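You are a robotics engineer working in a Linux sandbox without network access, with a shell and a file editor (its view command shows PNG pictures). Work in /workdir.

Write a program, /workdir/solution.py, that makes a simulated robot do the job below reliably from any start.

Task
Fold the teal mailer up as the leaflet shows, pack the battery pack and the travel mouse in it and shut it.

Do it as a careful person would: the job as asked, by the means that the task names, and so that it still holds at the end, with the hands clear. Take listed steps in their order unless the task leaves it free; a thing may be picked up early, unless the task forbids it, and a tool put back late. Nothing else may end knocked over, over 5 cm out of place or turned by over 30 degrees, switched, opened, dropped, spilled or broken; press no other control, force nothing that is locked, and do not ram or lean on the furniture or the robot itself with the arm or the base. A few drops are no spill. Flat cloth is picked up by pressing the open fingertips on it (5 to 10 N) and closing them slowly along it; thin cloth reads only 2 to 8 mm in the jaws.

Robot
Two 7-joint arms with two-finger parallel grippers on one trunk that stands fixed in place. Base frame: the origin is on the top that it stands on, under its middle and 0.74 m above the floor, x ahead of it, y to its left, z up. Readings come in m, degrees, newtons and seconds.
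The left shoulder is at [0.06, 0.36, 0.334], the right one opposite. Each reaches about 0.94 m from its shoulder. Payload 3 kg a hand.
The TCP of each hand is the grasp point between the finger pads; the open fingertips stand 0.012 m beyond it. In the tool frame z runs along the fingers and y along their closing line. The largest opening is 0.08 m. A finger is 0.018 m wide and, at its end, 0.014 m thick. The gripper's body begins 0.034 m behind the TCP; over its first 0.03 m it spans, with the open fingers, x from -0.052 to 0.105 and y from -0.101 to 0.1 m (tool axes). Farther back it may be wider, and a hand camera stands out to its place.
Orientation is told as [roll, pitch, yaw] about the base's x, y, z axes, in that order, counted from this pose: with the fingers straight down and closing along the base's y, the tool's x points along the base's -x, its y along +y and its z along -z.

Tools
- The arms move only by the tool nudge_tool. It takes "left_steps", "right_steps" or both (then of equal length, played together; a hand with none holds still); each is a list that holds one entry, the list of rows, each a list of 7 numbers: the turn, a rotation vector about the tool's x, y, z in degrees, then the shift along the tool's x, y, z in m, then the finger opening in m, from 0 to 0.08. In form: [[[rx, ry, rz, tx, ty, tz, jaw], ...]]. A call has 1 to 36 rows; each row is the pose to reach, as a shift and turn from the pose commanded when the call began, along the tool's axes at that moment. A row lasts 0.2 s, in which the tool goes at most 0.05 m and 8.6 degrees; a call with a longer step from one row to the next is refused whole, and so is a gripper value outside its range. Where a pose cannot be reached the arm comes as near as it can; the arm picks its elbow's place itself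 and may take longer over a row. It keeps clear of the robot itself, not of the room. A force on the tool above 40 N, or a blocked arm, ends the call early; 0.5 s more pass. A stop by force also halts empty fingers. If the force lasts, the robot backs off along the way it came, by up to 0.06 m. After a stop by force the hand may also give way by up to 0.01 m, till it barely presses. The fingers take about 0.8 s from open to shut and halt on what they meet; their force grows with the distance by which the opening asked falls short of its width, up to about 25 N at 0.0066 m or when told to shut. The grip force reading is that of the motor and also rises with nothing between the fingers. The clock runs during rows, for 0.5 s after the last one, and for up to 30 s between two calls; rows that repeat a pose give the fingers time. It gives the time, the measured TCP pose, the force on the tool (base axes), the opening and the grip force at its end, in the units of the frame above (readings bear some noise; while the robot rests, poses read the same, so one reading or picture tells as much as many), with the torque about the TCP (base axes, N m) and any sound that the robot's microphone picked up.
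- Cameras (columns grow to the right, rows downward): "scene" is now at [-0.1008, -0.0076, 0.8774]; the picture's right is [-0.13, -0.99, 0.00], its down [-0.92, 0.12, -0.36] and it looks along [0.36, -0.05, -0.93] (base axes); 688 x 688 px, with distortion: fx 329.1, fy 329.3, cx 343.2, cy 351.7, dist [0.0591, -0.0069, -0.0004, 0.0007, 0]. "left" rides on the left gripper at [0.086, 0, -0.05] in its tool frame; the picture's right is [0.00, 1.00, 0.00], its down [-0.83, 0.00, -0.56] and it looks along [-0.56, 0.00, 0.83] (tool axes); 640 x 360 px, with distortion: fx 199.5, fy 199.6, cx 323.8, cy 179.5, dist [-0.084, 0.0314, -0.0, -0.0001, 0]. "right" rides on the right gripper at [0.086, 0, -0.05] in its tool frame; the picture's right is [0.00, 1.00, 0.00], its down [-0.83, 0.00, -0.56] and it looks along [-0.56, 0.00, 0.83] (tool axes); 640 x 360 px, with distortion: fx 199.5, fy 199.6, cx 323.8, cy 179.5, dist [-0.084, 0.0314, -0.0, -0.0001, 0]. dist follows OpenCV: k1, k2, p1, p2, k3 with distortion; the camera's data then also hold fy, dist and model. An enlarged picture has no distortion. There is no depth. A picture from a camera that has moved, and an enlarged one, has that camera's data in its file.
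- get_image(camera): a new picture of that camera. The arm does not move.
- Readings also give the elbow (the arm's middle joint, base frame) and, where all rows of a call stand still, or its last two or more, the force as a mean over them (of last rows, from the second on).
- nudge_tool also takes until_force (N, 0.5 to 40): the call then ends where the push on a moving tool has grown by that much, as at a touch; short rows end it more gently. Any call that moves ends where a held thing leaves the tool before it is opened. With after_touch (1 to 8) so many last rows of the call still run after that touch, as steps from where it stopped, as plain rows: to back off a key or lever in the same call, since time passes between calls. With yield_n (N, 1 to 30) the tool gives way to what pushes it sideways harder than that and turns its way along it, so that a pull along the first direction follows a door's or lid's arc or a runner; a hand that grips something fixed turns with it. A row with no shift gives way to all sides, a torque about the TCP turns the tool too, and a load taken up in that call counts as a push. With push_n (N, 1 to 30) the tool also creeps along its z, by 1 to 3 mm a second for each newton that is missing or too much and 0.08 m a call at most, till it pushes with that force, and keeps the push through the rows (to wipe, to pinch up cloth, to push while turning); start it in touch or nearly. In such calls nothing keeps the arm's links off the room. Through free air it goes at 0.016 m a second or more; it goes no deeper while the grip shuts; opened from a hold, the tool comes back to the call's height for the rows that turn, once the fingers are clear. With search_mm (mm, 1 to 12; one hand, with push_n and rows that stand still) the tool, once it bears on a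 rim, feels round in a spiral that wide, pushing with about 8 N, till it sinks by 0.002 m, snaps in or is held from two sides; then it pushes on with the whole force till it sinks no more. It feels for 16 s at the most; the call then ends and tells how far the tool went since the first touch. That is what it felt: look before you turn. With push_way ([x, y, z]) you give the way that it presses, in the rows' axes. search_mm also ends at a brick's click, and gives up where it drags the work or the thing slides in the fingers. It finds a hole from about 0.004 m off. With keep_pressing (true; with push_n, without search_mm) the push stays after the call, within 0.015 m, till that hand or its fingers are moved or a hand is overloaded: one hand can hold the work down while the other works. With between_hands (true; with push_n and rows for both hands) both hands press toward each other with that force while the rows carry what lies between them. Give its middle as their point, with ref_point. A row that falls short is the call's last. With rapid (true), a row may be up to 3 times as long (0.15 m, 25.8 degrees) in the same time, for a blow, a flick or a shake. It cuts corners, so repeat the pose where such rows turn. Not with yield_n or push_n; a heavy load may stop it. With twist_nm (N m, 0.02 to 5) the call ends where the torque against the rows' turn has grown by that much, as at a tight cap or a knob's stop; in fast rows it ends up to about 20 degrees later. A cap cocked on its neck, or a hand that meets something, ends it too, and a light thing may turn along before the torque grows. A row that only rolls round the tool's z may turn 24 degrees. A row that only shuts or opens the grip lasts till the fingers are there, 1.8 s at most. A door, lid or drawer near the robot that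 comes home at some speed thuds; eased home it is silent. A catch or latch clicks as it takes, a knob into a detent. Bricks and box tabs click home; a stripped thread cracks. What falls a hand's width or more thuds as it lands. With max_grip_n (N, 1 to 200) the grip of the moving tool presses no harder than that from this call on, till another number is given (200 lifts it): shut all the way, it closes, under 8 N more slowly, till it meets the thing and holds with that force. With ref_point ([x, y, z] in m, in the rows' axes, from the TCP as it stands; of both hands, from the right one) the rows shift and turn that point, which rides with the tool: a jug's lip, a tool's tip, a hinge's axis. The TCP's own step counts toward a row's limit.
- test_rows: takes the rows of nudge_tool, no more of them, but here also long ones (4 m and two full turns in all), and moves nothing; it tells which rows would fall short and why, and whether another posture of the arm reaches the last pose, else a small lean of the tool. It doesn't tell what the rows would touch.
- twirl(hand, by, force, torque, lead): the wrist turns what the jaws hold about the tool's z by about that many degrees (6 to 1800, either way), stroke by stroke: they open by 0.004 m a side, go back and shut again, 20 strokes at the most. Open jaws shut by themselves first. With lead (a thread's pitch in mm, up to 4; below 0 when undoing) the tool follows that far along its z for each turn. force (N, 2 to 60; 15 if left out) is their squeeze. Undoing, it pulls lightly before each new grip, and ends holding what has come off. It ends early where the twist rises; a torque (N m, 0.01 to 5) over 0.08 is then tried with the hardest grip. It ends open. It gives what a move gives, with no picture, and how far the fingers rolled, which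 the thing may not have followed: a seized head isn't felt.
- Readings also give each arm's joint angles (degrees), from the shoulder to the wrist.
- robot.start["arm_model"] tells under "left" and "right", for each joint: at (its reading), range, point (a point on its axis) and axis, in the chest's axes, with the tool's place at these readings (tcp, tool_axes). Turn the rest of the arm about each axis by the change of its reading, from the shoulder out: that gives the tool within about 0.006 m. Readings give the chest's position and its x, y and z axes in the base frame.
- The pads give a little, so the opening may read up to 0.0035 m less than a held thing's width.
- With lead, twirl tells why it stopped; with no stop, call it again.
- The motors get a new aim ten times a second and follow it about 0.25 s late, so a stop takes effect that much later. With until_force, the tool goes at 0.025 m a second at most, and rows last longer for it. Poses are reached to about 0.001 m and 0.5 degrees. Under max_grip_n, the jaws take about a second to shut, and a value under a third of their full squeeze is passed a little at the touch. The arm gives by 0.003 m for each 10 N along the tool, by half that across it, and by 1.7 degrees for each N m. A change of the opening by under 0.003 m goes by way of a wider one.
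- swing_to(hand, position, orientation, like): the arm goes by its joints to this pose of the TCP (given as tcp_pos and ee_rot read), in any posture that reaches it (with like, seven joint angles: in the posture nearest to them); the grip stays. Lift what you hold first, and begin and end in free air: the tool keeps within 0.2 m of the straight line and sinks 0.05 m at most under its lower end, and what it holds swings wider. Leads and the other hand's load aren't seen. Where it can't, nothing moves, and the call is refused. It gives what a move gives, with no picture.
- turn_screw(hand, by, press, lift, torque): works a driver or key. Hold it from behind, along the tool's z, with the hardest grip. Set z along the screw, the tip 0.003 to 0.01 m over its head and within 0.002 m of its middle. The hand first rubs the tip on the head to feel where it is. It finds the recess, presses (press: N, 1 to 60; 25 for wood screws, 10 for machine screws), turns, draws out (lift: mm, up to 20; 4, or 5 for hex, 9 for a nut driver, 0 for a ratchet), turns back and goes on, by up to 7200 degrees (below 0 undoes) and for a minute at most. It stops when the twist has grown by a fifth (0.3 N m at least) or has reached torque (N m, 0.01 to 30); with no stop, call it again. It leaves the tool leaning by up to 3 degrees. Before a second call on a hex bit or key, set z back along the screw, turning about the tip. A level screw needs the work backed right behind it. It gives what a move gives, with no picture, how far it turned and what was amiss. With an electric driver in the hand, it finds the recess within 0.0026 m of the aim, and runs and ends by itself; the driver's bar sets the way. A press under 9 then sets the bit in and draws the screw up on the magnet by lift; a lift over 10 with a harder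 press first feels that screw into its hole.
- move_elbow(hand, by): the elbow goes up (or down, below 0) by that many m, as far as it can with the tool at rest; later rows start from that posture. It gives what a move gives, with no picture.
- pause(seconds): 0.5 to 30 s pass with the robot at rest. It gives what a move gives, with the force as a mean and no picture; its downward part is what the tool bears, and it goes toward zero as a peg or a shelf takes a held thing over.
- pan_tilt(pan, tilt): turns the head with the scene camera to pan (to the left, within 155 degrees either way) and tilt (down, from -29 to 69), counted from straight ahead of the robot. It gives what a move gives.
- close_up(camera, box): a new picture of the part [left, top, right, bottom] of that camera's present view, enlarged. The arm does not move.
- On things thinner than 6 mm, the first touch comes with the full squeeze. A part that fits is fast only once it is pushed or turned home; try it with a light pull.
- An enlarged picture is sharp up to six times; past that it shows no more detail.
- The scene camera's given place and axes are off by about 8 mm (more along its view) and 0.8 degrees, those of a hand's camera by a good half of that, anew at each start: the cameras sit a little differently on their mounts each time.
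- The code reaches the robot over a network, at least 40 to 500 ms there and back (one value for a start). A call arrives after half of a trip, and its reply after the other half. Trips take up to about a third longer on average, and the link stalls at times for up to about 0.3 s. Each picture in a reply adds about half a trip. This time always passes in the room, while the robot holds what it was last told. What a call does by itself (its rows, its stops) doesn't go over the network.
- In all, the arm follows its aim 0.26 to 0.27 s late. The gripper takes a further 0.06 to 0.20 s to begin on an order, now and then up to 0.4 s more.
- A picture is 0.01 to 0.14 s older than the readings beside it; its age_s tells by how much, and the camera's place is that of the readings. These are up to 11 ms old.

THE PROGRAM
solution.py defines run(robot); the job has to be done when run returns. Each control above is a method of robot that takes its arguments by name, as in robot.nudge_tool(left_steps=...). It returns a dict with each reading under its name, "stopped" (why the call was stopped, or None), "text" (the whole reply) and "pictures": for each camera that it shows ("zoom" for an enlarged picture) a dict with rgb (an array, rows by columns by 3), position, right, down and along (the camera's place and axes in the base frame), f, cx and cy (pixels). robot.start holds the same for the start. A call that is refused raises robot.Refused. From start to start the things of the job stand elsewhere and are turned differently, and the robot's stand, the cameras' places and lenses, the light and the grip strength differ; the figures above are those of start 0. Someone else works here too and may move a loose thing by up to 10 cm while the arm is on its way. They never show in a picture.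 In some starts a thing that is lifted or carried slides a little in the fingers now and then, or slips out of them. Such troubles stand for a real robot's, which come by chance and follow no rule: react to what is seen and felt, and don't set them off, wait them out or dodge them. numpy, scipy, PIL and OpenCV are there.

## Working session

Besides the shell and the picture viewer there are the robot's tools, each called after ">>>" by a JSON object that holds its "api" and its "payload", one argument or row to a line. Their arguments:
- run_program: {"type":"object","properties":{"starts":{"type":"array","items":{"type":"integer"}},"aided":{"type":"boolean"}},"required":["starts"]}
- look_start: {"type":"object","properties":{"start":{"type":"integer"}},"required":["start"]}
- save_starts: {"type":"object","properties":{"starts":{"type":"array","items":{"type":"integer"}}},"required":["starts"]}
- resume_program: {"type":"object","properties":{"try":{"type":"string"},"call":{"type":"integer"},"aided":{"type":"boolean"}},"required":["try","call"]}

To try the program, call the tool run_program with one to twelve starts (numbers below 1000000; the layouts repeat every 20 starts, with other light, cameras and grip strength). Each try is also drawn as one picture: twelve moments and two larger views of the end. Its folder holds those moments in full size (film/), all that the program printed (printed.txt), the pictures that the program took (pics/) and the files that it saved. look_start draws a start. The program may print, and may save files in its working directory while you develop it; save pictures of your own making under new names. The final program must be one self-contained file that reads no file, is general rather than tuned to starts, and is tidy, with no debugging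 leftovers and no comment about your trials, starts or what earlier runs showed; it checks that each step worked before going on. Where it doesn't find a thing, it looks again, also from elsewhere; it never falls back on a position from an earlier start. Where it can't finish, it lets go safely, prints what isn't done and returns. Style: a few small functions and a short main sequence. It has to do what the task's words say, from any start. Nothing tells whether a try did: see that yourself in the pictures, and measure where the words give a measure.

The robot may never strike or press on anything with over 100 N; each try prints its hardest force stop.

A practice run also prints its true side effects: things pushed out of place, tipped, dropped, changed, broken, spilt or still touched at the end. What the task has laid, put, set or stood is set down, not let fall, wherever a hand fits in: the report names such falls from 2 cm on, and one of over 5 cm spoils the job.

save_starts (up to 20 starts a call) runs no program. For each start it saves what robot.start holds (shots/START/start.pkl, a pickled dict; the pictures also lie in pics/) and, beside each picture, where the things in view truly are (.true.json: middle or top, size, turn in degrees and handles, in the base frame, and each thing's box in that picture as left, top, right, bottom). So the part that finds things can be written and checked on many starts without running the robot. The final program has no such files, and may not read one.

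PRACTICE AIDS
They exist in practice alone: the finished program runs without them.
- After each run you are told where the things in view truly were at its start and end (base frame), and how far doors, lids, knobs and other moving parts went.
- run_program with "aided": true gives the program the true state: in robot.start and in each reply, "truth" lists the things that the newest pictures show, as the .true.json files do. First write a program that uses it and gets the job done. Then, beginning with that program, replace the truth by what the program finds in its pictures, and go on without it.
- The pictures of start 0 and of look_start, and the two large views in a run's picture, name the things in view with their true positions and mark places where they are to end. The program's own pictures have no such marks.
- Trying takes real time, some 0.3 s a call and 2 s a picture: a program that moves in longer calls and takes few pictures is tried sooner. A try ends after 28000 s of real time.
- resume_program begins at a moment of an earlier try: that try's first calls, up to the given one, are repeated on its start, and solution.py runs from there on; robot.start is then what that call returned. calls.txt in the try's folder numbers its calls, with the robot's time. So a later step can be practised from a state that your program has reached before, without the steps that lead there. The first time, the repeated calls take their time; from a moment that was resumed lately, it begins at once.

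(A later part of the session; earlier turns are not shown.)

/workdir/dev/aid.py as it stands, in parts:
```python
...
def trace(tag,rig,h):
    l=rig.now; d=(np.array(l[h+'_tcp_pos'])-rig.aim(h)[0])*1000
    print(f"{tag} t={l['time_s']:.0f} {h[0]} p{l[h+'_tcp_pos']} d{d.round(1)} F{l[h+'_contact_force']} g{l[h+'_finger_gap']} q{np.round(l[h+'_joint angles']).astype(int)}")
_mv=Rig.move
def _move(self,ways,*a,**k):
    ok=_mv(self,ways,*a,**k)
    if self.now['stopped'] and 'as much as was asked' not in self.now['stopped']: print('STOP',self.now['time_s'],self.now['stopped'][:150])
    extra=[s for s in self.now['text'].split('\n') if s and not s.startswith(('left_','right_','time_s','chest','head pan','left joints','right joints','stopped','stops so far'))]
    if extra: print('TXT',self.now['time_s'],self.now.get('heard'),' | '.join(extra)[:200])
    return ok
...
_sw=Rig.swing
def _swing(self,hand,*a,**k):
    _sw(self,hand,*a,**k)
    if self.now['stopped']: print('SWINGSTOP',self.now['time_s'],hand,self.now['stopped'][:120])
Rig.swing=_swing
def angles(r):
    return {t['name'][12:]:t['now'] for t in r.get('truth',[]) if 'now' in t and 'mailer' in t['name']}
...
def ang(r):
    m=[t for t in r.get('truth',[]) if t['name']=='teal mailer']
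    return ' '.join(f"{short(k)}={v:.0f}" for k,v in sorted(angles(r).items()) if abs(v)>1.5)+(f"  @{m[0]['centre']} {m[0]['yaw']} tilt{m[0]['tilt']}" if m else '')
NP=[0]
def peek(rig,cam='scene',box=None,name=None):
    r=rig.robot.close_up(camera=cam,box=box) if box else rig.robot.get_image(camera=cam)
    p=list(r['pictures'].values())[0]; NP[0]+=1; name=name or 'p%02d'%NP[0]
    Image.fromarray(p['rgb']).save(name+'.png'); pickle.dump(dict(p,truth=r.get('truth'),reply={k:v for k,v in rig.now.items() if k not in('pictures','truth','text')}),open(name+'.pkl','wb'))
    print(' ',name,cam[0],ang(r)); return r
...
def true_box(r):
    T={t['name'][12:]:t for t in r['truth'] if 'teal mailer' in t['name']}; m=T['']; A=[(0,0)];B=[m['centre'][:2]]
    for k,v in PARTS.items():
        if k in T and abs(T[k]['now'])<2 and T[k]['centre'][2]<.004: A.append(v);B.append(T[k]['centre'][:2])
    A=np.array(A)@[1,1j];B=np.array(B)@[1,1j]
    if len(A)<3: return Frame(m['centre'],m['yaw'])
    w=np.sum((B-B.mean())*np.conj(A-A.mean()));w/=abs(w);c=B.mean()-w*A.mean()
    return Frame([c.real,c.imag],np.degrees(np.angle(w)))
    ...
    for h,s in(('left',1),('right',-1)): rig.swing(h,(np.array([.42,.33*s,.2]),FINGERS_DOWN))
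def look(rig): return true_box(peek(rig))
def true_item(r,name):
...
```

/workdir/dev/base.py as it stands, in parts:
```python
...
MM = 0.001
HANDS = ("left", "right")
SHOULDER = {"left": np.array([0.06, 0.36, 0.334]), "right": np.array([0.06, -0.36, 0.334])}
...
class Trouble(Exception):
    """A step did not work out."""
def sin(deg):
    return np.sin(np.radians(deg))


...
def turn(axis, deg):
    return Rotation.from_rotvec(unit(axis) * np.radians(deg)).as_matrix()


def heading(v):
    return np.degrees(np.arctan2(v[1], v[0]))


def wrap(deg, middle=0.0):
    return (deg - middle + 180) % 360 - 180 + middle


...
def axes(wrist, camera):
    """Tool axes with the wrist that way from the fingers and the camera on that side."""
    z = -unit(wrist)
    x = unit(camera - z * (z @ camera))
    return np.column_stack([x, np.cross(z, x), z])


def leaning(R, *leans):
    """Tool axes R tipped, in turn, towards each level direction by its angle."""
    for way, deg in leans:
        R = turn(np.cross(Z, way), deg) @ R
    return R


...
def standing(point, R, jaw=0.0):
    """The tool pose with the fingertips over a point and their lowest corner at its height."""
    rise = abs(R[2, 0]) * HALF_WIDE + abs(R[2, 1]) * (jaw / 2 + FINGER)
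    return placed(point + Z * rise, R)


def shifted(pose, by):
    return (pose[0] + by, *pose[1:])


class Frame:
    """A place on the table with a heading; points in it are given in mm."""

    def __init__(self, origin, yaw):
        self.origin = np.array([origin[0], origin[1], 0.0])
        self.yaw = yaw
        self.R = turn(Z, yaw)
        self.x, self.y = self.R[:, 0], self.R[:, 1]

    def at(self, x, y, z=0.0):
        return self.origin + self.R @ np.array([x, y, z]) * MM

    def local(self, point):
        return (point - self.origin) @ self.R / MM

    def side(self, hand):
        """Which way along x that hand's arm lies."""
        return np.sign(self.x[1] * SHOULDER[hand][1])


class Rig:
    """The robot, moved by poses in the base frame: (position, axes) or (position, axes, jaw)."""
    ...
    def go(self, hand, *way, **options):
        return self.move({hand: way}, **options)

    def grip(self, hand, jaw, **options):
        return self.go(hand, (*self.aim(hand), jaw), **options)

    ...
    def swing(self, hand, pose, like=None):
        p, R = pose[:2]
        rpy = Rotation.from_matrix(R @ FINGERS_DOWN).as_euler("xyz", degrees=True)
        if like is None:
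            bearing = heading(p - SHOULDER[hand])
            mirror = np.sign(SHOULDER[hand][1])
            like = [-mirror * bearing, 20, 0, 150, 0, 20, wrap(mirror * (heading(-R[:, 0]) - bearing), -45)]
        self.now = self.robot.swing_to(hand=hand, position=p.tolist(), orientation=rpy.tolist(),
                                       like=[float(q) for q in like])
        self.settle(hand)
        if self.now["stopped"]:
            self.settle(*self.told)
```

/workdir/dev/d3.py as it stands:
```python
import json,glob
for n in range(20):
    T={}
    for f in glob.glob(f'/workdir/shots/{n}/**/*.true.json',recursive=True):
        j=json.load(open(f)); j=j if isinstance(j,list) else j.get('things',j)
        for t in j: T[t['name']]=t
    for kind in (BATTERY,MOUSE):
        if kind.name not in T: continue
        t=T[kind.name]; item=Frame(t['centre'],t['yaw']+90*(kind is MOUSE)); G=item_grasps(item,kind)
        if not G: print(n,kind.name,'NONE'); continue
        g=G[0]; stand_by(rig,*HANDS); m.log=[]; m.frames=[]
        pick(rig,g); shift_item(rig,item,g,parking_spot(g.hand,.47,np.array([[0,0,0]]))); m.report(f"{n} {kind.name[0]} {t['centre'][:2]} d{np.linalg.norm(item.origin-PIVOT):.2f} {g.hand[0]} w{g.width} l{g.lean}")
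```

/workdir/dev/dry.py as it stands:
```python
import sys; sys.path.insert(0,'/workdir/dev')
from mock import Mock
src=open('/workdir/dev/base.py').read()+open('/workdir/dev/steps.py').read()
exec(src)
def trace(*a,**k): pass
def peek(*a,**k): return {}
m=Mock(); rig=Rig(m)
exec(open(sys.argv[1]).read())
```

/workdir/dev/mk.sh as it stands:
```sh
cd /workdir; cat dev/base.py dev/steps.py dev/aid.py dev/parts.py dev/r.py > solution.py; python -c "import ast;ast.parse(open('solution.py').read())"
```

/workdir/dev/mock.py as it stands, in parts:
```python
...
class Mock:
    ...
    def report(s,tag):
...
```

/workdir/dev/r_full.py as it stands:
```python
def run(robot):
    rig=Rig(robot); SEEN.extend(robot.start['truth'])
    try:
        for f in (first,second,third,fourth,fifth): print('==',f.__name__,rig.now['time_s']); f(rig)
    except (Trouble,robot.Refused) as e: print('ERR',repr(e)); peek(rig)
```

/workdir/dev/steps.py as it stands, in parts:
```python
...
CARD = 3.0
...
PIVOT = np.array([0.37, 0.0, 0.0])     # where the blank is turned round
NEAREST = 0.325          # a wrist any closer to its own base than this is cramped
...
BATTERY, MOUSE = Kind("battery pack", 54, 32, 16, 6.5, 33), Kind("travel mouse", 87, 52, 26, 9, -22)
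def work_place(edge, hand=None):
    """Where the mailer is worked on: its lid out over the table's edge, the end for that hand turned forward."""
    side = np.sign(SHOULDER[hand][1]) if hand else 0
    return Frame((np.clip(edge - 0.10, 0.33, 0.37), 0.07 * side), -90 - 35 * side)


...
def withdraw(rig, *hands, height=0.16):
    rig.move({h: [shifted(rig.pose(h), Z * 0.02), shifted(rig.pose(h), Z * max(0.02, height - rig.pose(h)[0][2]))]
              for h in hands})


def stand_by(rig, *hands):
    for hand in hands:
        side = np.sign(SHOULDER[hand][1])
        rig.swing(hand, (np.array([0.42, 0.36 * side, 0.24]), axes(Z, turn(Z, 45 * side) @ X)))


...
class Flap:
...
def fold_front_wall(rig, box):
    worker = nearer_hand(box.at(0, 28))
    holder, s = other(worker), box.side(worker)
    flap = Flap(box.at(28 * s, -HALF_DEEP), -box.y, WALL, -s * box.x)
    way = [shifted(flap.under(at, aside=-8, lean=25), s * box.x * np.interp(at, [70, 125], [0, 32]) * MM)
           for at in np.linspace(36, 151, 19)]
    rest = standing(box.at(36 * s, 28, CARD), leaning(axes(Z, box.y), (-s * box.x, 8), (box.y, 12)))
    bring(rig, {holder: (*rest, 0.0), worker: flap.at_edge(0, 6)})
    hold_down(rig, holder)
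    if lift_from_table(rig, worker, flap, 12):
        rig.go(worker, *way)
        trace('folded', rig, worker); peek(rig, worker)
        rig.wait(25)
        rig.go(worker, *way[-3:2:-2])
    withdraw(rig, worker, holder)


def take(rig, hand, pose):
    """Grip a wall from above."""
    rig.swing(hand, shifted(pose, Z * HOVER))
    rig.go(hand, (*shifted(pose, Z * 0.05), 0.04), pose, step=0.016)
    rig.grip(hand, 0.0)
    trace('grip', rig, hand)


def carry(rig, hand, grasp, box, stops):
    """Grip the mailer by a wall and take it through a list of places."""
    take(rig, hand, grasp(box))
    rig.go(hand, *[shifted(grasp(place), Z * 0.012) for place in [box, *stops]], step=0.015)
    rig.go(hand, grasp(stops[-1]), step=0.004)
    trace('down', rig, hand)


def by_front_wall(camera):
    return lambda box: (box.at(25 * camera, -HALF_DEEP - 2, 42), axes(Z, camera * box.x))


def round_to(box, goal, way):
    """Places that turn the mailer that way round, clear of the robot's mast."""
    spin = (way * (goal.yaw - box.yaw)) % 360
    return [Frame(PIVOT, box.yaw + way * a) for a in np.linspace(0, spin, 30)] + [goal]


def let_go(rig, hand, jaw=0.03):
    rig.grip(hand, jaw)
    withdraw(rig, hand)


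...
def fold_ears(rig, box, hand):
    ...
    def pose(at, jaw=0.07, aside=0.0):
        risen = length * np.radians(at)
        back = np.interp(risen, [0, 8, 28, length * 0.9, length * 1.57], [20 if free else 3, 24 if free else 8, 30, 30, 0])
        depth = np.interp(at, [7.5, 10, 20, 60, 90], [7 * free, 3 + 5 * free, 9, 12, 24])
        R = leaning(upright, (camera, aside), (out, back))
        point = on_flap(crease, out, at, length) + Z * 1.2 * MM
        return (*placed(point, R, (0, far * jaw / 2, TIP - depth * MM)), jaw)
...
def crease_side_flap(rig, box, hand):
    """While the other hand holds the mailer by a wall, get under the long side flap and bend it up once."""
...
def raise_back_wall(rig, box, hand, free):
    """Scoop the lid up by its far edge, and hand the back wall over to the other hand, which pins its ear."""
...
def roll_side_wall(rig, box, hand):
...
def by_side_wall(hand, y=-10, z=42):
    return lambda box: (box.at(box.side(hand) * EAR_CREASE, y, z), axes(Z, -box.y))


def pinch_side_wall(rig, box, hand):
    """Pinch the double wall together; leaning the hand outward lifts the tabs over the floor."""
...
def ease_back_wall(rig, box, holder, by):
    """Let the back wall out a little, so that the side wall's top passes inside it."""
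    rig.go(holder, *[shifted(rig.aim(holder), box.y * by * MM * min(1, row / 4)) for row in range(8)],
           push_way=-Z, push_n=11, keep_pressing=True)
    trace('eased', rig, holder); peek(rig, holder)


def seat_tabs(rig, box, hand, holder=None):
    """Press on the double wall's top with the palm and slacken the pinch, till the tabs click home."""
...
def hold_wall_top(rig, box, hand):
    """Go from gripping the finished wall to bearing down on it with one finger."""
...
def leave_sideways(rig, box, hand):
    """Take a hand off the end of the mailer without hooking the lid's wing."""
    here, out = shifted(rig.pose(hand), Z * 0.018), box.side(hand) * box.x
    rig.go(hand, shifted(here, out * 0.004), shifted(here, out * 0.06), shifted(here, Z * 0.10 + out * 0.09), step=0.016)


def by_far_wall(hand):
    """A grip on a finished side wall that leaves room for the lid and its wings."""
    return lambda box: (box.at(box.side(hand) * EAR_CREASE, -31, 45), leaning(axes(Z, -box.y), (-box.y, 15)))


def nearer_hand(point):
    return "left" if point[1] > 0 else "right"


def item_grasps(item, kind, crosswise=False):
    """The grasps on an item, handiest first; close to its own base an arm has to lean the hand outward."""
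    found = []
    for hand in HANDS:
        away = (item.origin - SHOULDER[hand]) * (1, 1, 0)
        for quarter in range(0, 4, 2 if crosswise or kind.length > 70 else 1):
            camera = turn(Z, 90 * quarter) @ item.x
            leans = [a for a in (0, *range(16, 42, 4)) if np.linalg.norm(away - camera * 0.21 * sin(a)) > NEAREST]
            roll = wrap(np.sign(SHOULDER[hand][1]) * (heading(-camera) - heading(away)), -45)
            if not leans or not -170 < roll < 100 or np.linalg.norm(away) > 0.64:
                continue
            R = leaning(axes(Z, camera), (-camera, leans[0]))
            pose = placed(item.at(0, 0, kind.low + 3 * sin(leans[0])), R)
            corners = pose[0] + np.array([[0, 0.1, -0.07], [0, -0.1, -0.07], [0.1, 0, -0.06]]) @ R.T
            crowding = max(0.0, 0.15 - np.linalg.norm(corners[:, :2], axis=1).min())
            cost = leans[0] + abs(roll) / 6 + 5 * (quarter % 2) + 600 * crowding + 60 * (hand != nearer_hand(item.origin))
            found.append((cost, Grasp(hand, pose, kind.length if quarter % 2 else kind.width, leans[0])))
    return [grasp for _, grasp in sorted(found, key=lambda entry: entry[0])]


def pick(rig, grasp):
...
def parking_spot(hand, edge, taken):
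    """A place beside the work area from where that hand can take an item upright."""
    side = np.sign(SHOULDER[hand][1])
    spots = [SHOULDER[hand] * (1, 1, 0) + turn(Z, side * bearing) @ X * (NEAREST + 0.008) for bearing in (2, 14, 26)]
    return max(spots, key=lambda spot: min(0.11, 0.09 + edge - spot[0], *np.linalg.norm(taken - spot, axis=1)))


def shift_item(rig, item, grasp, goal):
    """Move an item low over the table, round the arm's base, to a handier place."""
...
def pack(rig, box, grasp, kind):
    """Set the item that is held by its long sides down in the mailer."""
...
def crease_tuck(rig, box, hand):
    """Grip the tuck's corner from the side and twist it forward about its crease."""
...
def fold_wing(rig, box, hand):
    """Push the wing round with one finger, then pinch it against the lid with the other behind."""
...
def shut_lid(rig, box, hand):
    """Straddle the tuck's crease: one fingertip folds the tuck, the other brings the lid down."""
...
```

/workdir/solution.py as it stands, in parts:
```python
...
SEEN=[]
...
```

```bash
cd /workdir; python - <<'E'
s=open('dev/steps.py').read()
s=s.replace('''leans = [a for a in (0, *range(16, 42, 4)) if np.linalg.norm(away - camera * 0.21 * sin(a)) > NEAREST]''',
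'''leans = [a for a in (0, *range(16, 42, 4))
                     if np.linalg.norm(away - camera * 0.21 * sin(a)) > NEAREST - 0.03 * (a > 0)]''')
s=s.replace('''            roll = wrap(np.sign(SHOULDER[hand][1]) * (heading(-camera) - heading(away)), -45)
''','''            roll = wrist_roll(hand, item.origin, camera)
''')
s=s.replace('''    rest = standing(box.at(36 * s, 28, CARD), leaning(axes(Z, box.y), (-s * box.x, 8), (box.y, 12)))
''','''    spare = np.clip(wrist_roll(holder, box.origin, box.y) - 85, 0, 12)
    camera = turn(Z, -np.sign(SHOULDER[holder][1]) * spare) @ box.y
    rest = standing(box.at(36 * s, 28, CARD), leaning(axes(Z, camera), (-s * box.x, 8), (box.y, 12)))
''')
open('dev/steps.py','w').write(s)
s=open('dev/base.py').read()
s=s.replace('''class Frame:''','''def wrist_roll(hand, point, camera):
    """The last joint's angle for an upright hand at a point with its camera on that side."""
    return wrap(np.sign(SHOULDER[hand][1]) * (heading(-camera) - heading(point - SHOULDER[hand])), -45)


class Frame:''')
s=s.replace('''            bearing = heading(p - SHOULDER[hand])
            mirror = np.sign(SHOULDER[hand][1])
            like = [-mirror * bearing, 20, 0, 150, 0, 20, wrap(mirror * (heading(-R[:, 0]) - bearing), -45)]
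''','''            bearing = heading(p - SHOULDER[hand]) * np.sign(SHOULDER[hand][1])
            like = [-bearing, 20, 0, 150, 0, 20, wrist_roll(hand, p, R[:, 0])]
''')
open('dev/base.py','w').write(s)
s=open('dev/aid.py').read()
s=s.replace('''    if extra: print(''','''    elbow(self)
    if extra: print(''')
s=s.replace('''    _sw(self,hand,*a,**k)
''','''    _sw(self,hand,*a,**k); elbow(self)
''')
s=s.replace('''_mv=Rig.move''','''EL=[0]
def elbow(rig):
    y=rig.now['left_elbow'][1]
    if y>.405 and abs(y-EL[0])>.01: print('ELBOW',round(rig.now['time_s']),rig.now['left_elbow'],np.round(rig.now['left_joint angles']).astype(int))
    EL[0]=y
_mv=Rig.move''')
s=s.replace('''def look(rig): return true_box(peek(rig))''','''SEEN={}
def pixel(p,X_):
    d=X_-p['position']; z=d@p['along']; return np.array([p['cx']+p['f']*(d@p['right'])/z,p['cy']+p['f']*(d@p['down'])/z])
def snap(rig,tag,centre=PIVOT,half=112,cams=('zoom','left','right')):
    NP[0]+=1; name='p%02d'%NP[0]; out={}; T={}
    for c in cams:
        if c=='zoom':
            u,v=pixel(rig.robot.start0['pictures']['scene'],np.array(centre)+Z*.03); r=rig.robot.close_up(camera='scene',box=[int(u-half),int(v-half),int(u+half),int(v+half)])
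        else: r=rig.robot.get_image(camera=c)
        out[c]=list(r['pictures'].values())[0]; T.update({t['name']:t for t in r.get('truth',[])})
    Image.fromarray(out[cams[0]]['rgb']).save(name+'.png'); SEEN.update(T); r=dict(truth=list(T.values()))
    pickle.dump(dict(pictures=out,tag=tag,truth=r['truth'],reply={k:v for k,v in rig.now.items() if k not in('pictures','truth','text')}),open(name+'.pkl','wb'))
    print(' ',name,tag,ang(r)); return r
def look(rig,tag='',**k): return true_box(snap(rig,tag,**k))''')
open('dev/aid.py','w').write(s)
E
cat > dev/parts.py <<'E'
EDGE=[.47]
def find(rig,kind):
    t=SEEN[kind.name]; return Frame(t['centre'],t['yaw']+90*(kind.width>40))
def survey(rig):
    stand_by(rig,*HANDS); box=look(rig,'start',cams=('scene','left','right'))
    EDGE[0]=.42 if min(np.linalg.norm(box.origin[:2]-c) for c in((.32,-.143),(.3,.21),(.213,-.109)))<.006 else .47
    c=box.at(0,50); look(rig,'calib',centre=c,cams=('zoom',))
    for hand in HANDS:
        side=np.sign(SHOULDER[hand][1]); p=np.array([max(c[0]+.06,.36),np.clip(c[1],-.1,.1),.18])
        for a in (-30,90):
            rig.swing(hand,(p,axes(Z,turn(Z,a*side)@X))); snap(rig,'calib',cams=(hand,))
        stand_by(rig,hand)
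    for kind in (BATTERY,MOUSE):
        item=find(rig,kind)
        if np.linalg.norm(item.origin-PIVOT)<.285+kind.length*MM/2:
            g=item_grasps(item,kind)[0]; taken=np.array([find(rig,k).origin for k in (BATTERY,MOUSE) if k is not kind]+[box.at(x,0) for x in(-180,180)])
            pick(rig,g); shift_item(rig,item,g,parking_spot(g.hand,EDGE[0],taken)); snap(rig,'parked',cams=(g.hand,)); stand_by(rig,g.hand)
def first(rig):
    box=look(rig,'flat'); E=EDGE[0]
    fold_front_wall(rig,box); stand_by(rig,*HANDS); r=snap(rig,'fw',box.at(0,50)); box=true_box(r)
    if angles(r).get('front wall',0)<80: raise Trouble('fw')
    carry(rig,'left',by_front_wall(1),box,round_to(box,work_place(E,'right'),-1)); let_go(rig,'left'); box=look(rig,'R')
    fold_ears(rig,box,'right'); withdraw(rig,'left'); stand_by(rig,*HANDS); box=look(rig,'earsR')
    carry(rig,'right',by_front_wall(1),box,[work_place(E,'left')]); let_go(rig,'right'); box=look(rig,'L')
    fold_ears(rig,box,'left')
    withdraw(rig,'right'); stand_by(rig,'left'); box=look(rig,'earsL')
    take(rig,'right',by_front_wall(1)(box))
    crease_side_flap(rig,box,'left'); let_go(rig,'right')
def second(rig):
    box=look(rig,'creased')
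    raise_back_wall(rig,box,'left',True); ease_back_wall(rig,box,'right',5); box=look(rig,'bw')
    roll_side_wall(rig,box,'left'); box=look(rig,'rolled')
    pinch_side_wall(rig,box,'left')
def second_b(rig):
    box=look(rig,'pinched'); M=work_place(EDGE[0]); seat_tabs(rig,box,'left','right'); leave_sideways(rig,box,'right')
    stand_by(rig,'right'); box=look(rig,'seated')
    rig.go('left',(*shifted(rig.pose('left'),Z*.008),.03)); rig.go('left',by_side_wall('left')(box),step=.012); rig.grip('left',0.0); trace('grip',rig,'left')
    rig.go('left',*[shifted(by_side_wall('left')(p),Z*.012) for p in (box,M)],step=.015)
    rig.go('left',by_side_wall('left')(M),step=.004); box=look(rig,'M')
    crease_side_flap(rig,box,'right'); box=look(rig,'creased2')
    hold_wall_top(rig,box,'left'); box=look(rig,'held')
    roll_side_wall(rig,box,'right'); box=look(rig,'rolled2'); pinch_side_wall(rig,box,'right'); seat_tabs(rig,box,'right')
    rig.go('right',(*shifted(rig.pose('right'),Z*.008),.03),shifted(rig.pose('right'),Z*.055),step=.012)
    leave_sideways(rig,box,'left'); leave_sideways(rig,box,'right'); stand_by(rig,*HANDS)
def third(rig):
    for kind in (BATTERY,MOUSE):
        box=look(rig,'box'); item=find(rig,kind); G=[g for g in item_grasps(item,kind,True) if not g.lean and g.hand==nearer_hand(item.origin)]
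        if not G:
            g=item_grasps(item,kind)[0]; pick(rig,g); shift_item(rig,item,g,np.array([min(.37,EDGE[0]-.06),.21*np.sign(SHOULDER[g.hand][1]),0])); snap(rig,'shifted',cams=(g.hand,))
            item=find(rig,kind); G=item_grasps(item,kind,True)
        pick(rig,G[0]); pack(rig,box,G[0],kind); stand_by(rig,G[0].hand)
def leave_far_wall(rig,box,hand):
    rig.grip(hand,.03); rig.go(hand,shifted(rig.pose(hand),Z*.045-box.y*.012),step=.012)
    p=rig.pose(hand)[0]; rig.go(hand,(p+box.side(hand)*box.x*.07+Z*.02,rig.pose(hand)[1]),(p+box.side(hand)*box.x*.13+Z*.09+box.y*.03,axes(Z,-box.y)),step=.02)
def fourth(rig):
    box=look(rig,'packed'); take(rig,'left',by_far_wall('left')(box))
    crease_tuck(rig,box,'right'); fold_wing(rig,box,'right')
    leave_far_wall(rig,box,'left'); box=look(rig,'wing1')
    take(rig,'right',by_far_wall('right')(box)); fold_wing(rig,box,'left')
    leave_far_wall(rig,box,'right')
def fifth(rig):
    box=look(rig,'wing2'); shut_lid(rig,box,'right'); stand_by(rig,*HANDS); look(rig,'shut')
E
cat > dev/r.py <<'E'
def run(robot):
    rig=Rig(robot); robot.start0=robot.start; SEEN.update({t['name']:t for t in robot.start['truth']})
    try:
        for f in (survey,first,second,second_b,third,fourth,fifth): print('==',f.__name__,rig.now['time_s']); f(rig)
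    except (Trouble,robot.Refused) as e: print('ERR',repr(e)); peek(rig)
E
sed -i 's/robot.start0=robot.start; /S0.update(robot.start); /' dev/r.py; sed -i "s/rig.robot.start0\[/S0[/; s/^SEEN={}/SEEN={}; S0={}/" dev/aid.py
cp dev/r.py dev/r_full.py
cat > dev/d1.py <<'E'
exec(open('/workdir/dev/parts.py').read())
for x in (.47,.42):
    box=work_place(x); stand_by(rig,*HANDS); m.log=[]
    take(rig,'left',by_far_wall('left')(box)); m.report('take'); crease_tuck(rig,box,'right'); m.report('tuck'); fold_wing(rig,box,'right'); m.report('wing')
    leave_far_wall(rig,box,'left'); m.report('leave'); take(rig,'right',by_far_wall('right')(box)); fold_wing(rig,box,'left'); m.report('wing'); leave_far_wall(rig,box,'right'); m.report('leave')
    shut_lid(rig,box,'right'); m.report('shut')
for b in ((.331,-.098,126),(.306,-.037,110),(.266,-.035,61)):
    stand_by(rig,*HANDS); m.log=[]; fold_front_wall(rig,Frame(b,b[2])); m.report('fw')
E
python dev/dry.py dev/d1.py;  python dev/dry.py dev/d3.py | grep -E "NONE|^(12|19|18|14|6) "; sh dev/mk.sh
```

```text
take       t  12 n5 | l err0 q4<162 q5 -78..-42 q6 -1..17 q7 80..117 ey0.33 gap1000
tuck       t  28 n12 | r err0 q4<167 q5 66..163 q6 32..77 q7 -85..63 ey0.39 gap22
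wing       t  47 n17 | r err0 q4<154 q5 74..102 q6 55..63 q7 20..29 ey0.39 gap65
leave      t  51 n20 | l err0 q4<172 q5 -78..-15 q6 0..35 q7 36..117 ey0.42 gap167
wing       t  76 n28 | l err0 q4<154 q5 74..102 q6 55..63 q7 20..29 ey0.39 | r err0 q4<162 q5 -78..-42 q6 -1..17 q7 80..117 ey0.33 gap65
leave      t  81 n31 | r err0 q4<172 q5 -78..-15 q6 0..35 q7 36..117 ey0.42 gap167
shut       t 146 n47 | l err0 q4<159 q5 90..105 q6 73..77 q7 3..8 ey0.35 | r err0 q4<146 q5 -41..18 q6 13..73 q7 -58..1 ey0.28 gap39
take       t 158 n52 | l err0 q4<166 q5 -77..-44 q6 -6..19 q7 87..118 ey0.35 gap239
tuck       t 174 n59 | r err0 q4<171 q5 67..163 q6 21..73 q7 -104..63 ey0.47 gap22
wing       t 192 n64 | r err0 q4<161 q5 77..107 q6 55..63 q7 18..26 ey0.37 gap65
leave      t 197 n67 | l err0 q4<173 q5 -73..-46 q6 -6..48 q7 61..118 ey0.55 gap167
wing       t 221 n75 | l err0 q4<161 q5 77..107 q6 55..63 q7 18..26 ey0.37 | r err0 q4<166 q5 -77..-44 q6 -6..19 q7 87..118 ey0.35 gap65
leave      t 226 n78 | r err0 q4<173 q5 -73..-46 q6 -6..48 q7 61..118 ey0.55 gap167
shut       t 291 n94 | l err0 q4<165 q5 91..108 q6 74..77 q7 -0..5 ey0.35 | r err0 q4<149 q5 -46..20 q6 14..70 q7 -56..10 ey0.29 gap39
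fw         t 358 n110 | l err0 q4<134 q5 -30..-21 q6 18..34 q7 107..116 ey0.21 | r err0 q4<142 q5 -20..12 q6 15..50 q7 -190..-153 ey0.29 gap3
fw         t 425 n126 | l err0 q4<150 q5 -36..-26 q6 5..24 q7 106..118 ey0.26 | r err0 q4<141 q5 -16..22 q6 16..48 q7 -179..-139 ey0.28 gap9
fw         t 492 n142 | l err0 q4<164 q5 -15..-4 q6 -13..10 q7 43..51 ey0.30 | r err0 q4<163 q5 -7..78 q6 3..39 q7 -176..-104 ey0.35 gap9
6 b [0.279, -0.453] d0.46 r w54 l20 t 267 n130 | r err0 q4<169 q5 10..23 q6 20..52 q7 3..16 ey0.42 gap1000
6 t [0.115, 0.177] d0.31 r w52 l0 t 293 n141 | r err0 q4<168 q5 -8..19 q6 -0..32 q7 66..86 ey0.38 gap208
12 b [0.238, 0.323] d0.35 l w54 l36 t 514 n251 | l err0 q4<167 q5 -3..-1 q6 36..71 q7 -3..-0 ey0.36 gap1000
12 t [0.305, -0.38] d0.39 r w52 l16 t 533 n261 | r err0 q4<170 q5 -10..-3 q6 16..49 q7 -7..-1 ey0.37 gap1000
14 b [0.305, -0.357] d0.36 r w54 l16 t 593 n291 | r err0 q4<170 q5 -3..-1 q6 15..49 q7 -2..-0 ey0.36 gap1000
14 t [0.238, 0.229] d0.26 l w52 l28 t 614 n301 | l err0 q4<168 q5 -36..-20 q6 28..58 q7 -23..-4 ey0.36 gap1000
18 b [0.104, 0.174] d0.32 l w54 l32 t 762 n371 | l err0 q4<169 q5 -13..-3 q6 32..66 q7 -11..-1 ey0.36 gap1000
18 t [0.305, -0.38] d0.39 r w52 l16 t 782 n381 | r err0 q4<170 q5 -10..-3 q6 16..49 q7 -7..-1 ey0.37 gap1000
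19 b [0.414, 0.239] d0.24 l w32 l0 t 801 n391 | l err0 q4<168 q5 -2..5 q6 -1..30 q7 -48..-43 ey0.37 gap1000
19 t [0.249, -0.382] d0.40 r w52 l32 t 820 n401 | r err0 q4<169 q5 -9..-5 q6 32..67 q7 -6..-1 ey0.37 gap1000
```

```bash
cd /workdir; python - <<'E'
s=open('dev/steps.py').read()
s=s.replace("box.y) - 85, 0, 12)","box.y) - 85, 0, 8)")
s=s.replace('''    side = np.sign(SHOULDER[hand][1]) if hand else 0
    return Frame((np.clip(edge - 0.10, 0.33, 0.37), 0.07 * side), -90 - 35 * side)
''','''    if not hand:
        return Frame((np.clip(edge - 0.068, 0.33, 0.40), 0.0), -90)
    side = np.sign(SHOULDER[hand][1])
    return Frame((np.clip(edge - 0.09, 0.33, 0.37), 0.07 * side), -90 - 35 * side)
''')
open('dev/steps.py','w').write(s)
s=open('dev/parts.py').read()
s=s.replace("(p+box.side(hand)*box.x*.07+Z*.02,rig.pose(hand)[1]),(p+box.side(hand)*box.x*.13+Z*.09+box.y*.03,axes(Z,-box.y))","(p+box.side(hand)*box.x*.04+Z*.01,rig.pose(hand)[1]),(p+box.side(hand)*box.x*.12+Z*.03+box.y*.02,axes(Z,-box.y)),(p+box.side(hand)*box.x*.15+Z*.09+box.y*.03,axes(Z,-box.y))")
open('dev/parts.py','w').write(s)
E
python dev/dry.py dev/d1.py; sh dev/mk.sh
```

```text
take       t  12 n5 | l err0 q4<159 q5 -78..-39 q6 4..16 q7 75..113 ey0.32 gap1000
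tuck       t  28 n12 | r err0 q4<163 q5 64..161 q6 33..76 q7 -82..64 ey0.38 gap22
wing       t  47 n17 | r err0 q4<149 q5 71..99 q6 54..63 q7 22..31 ey0.40 gap65
leave      t  52 n20 | l err0 q4<166 q5 -79..-2 q6 5..34 q7 23..113 ey0.38 gap167
wing       t  76 n28 | l err0 q4<149 q5 71..99 q6 54..63 q7 22..31 ey0.40 | r err0 q4<159 q5 -78..-39 q6 4..16 q7 75..113 ey0.32 gap65
leave      t  82 n31 | r err0 q4<166 q5 -78..-2 q6 5..34 q7 23..113 ey0.38 gap167
shut       t 147 n47 | l err0 q4<154 q5 89..103 q6 72..78 q7 6..10 ey0.35 | r err0 q4<143 q5 -36..16 q6 13..75 q7 -59..-5 ey0.27 gap39
take       t 159 n52 | l err0 q4<164 q5 -75..-43 q6 -5..18 q7 83..115 ey0.34 gap227
tuck       t 175 n59 | r err6 q4<165 q5 66..163 q6 5..76 q7 -92..63 ey0.57 gap22
wing       t 193 n64 | r err0 q4<157 q5 75..104 q6 55..63 q7 19..27 ey0.38 gap65
leave      t 199 n67 | l err0 q4<172 q5 -73..-14 q6 -4..36 q7 33..117 ey0.43 gap167
wing       t 223 n75 | l err0 q4<157 q5 75..104 q6 55..63 q7 19..27 ey0.38 | r err0 q4<164 q5 -75..-43 q6 -5..18 q7 83..115 ey0.34 gap65
leave      t 229 n78 | r err0 q4<172 q5 -73..-14 q6 -4..36 q7 33..117 ey0.43 gap167
shut       t 293 n94 | l err0 q4<162 q5 90..106 q6 73..77 q7 2..6 ey0.35 | r err0 q4<148 q5 -43..19 q6 14..72 q7 -57..5 ey0.28 gap39
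fw         t 361 n110 | l err0 q4<134 q5 -29..-21 q6 18..33 q7 109..118 ey0.21 | r err0 q4<142 q5 -20..12 q6 15..50 q7 -190..-153 ey0.29 gap3
fw         t 428 n126 | l err0 q4<150 q5 -36..-26 q6 5..24 q7 106..118 ey0.26 | r err0 q4<141 q5 -16..22 q6 16..48 q7 -179..-139 ey0.28 gap9
fw         t 495 n142 | l err0 q4<164 q5 -15..-4 q6 -13..10 q7 43..51 ey0.30 | r err0 q4<163 q5 -7..78 q6 3..39 q7 -176..-104 ey0.35 gap9
```

```bash
cd /workdir; sed -i 's/rest = standing(box.at(36 \* s, 28, CARD)/rest = standing(box.at((36 - spare) * s, 28, CARD)/' dev/steps.py; python dev/dry.py dev/d1.py | tail -3; sh dev/mk.sh
```

```text
fw         t 361 n110 | l err0 q4<136 q5 -28..-21 q6 17..33 q7 110..118 ey0.21 | r err0 q4<142 q5 -20..12 q6 15..50 q7 -190..-153 ey0.29 gap10
fw         t 428 n126 | l err0 q4<150 q5 -36..-26 q6 5..24 q7 106..118 ey0.26 | r err0 q4<141 q5 -16..22 q6 16..48 q7 -179..-139 ey0.28 gap9
fw         t 495 n142 | l err0 q4<164 q5 -15..-4 q6 -13..10 q7 43..51 ey0.30 | r err0 q4<163 q5 -7..78 q6 3..39 q7 -176..-104 ey0.35 gap9
```

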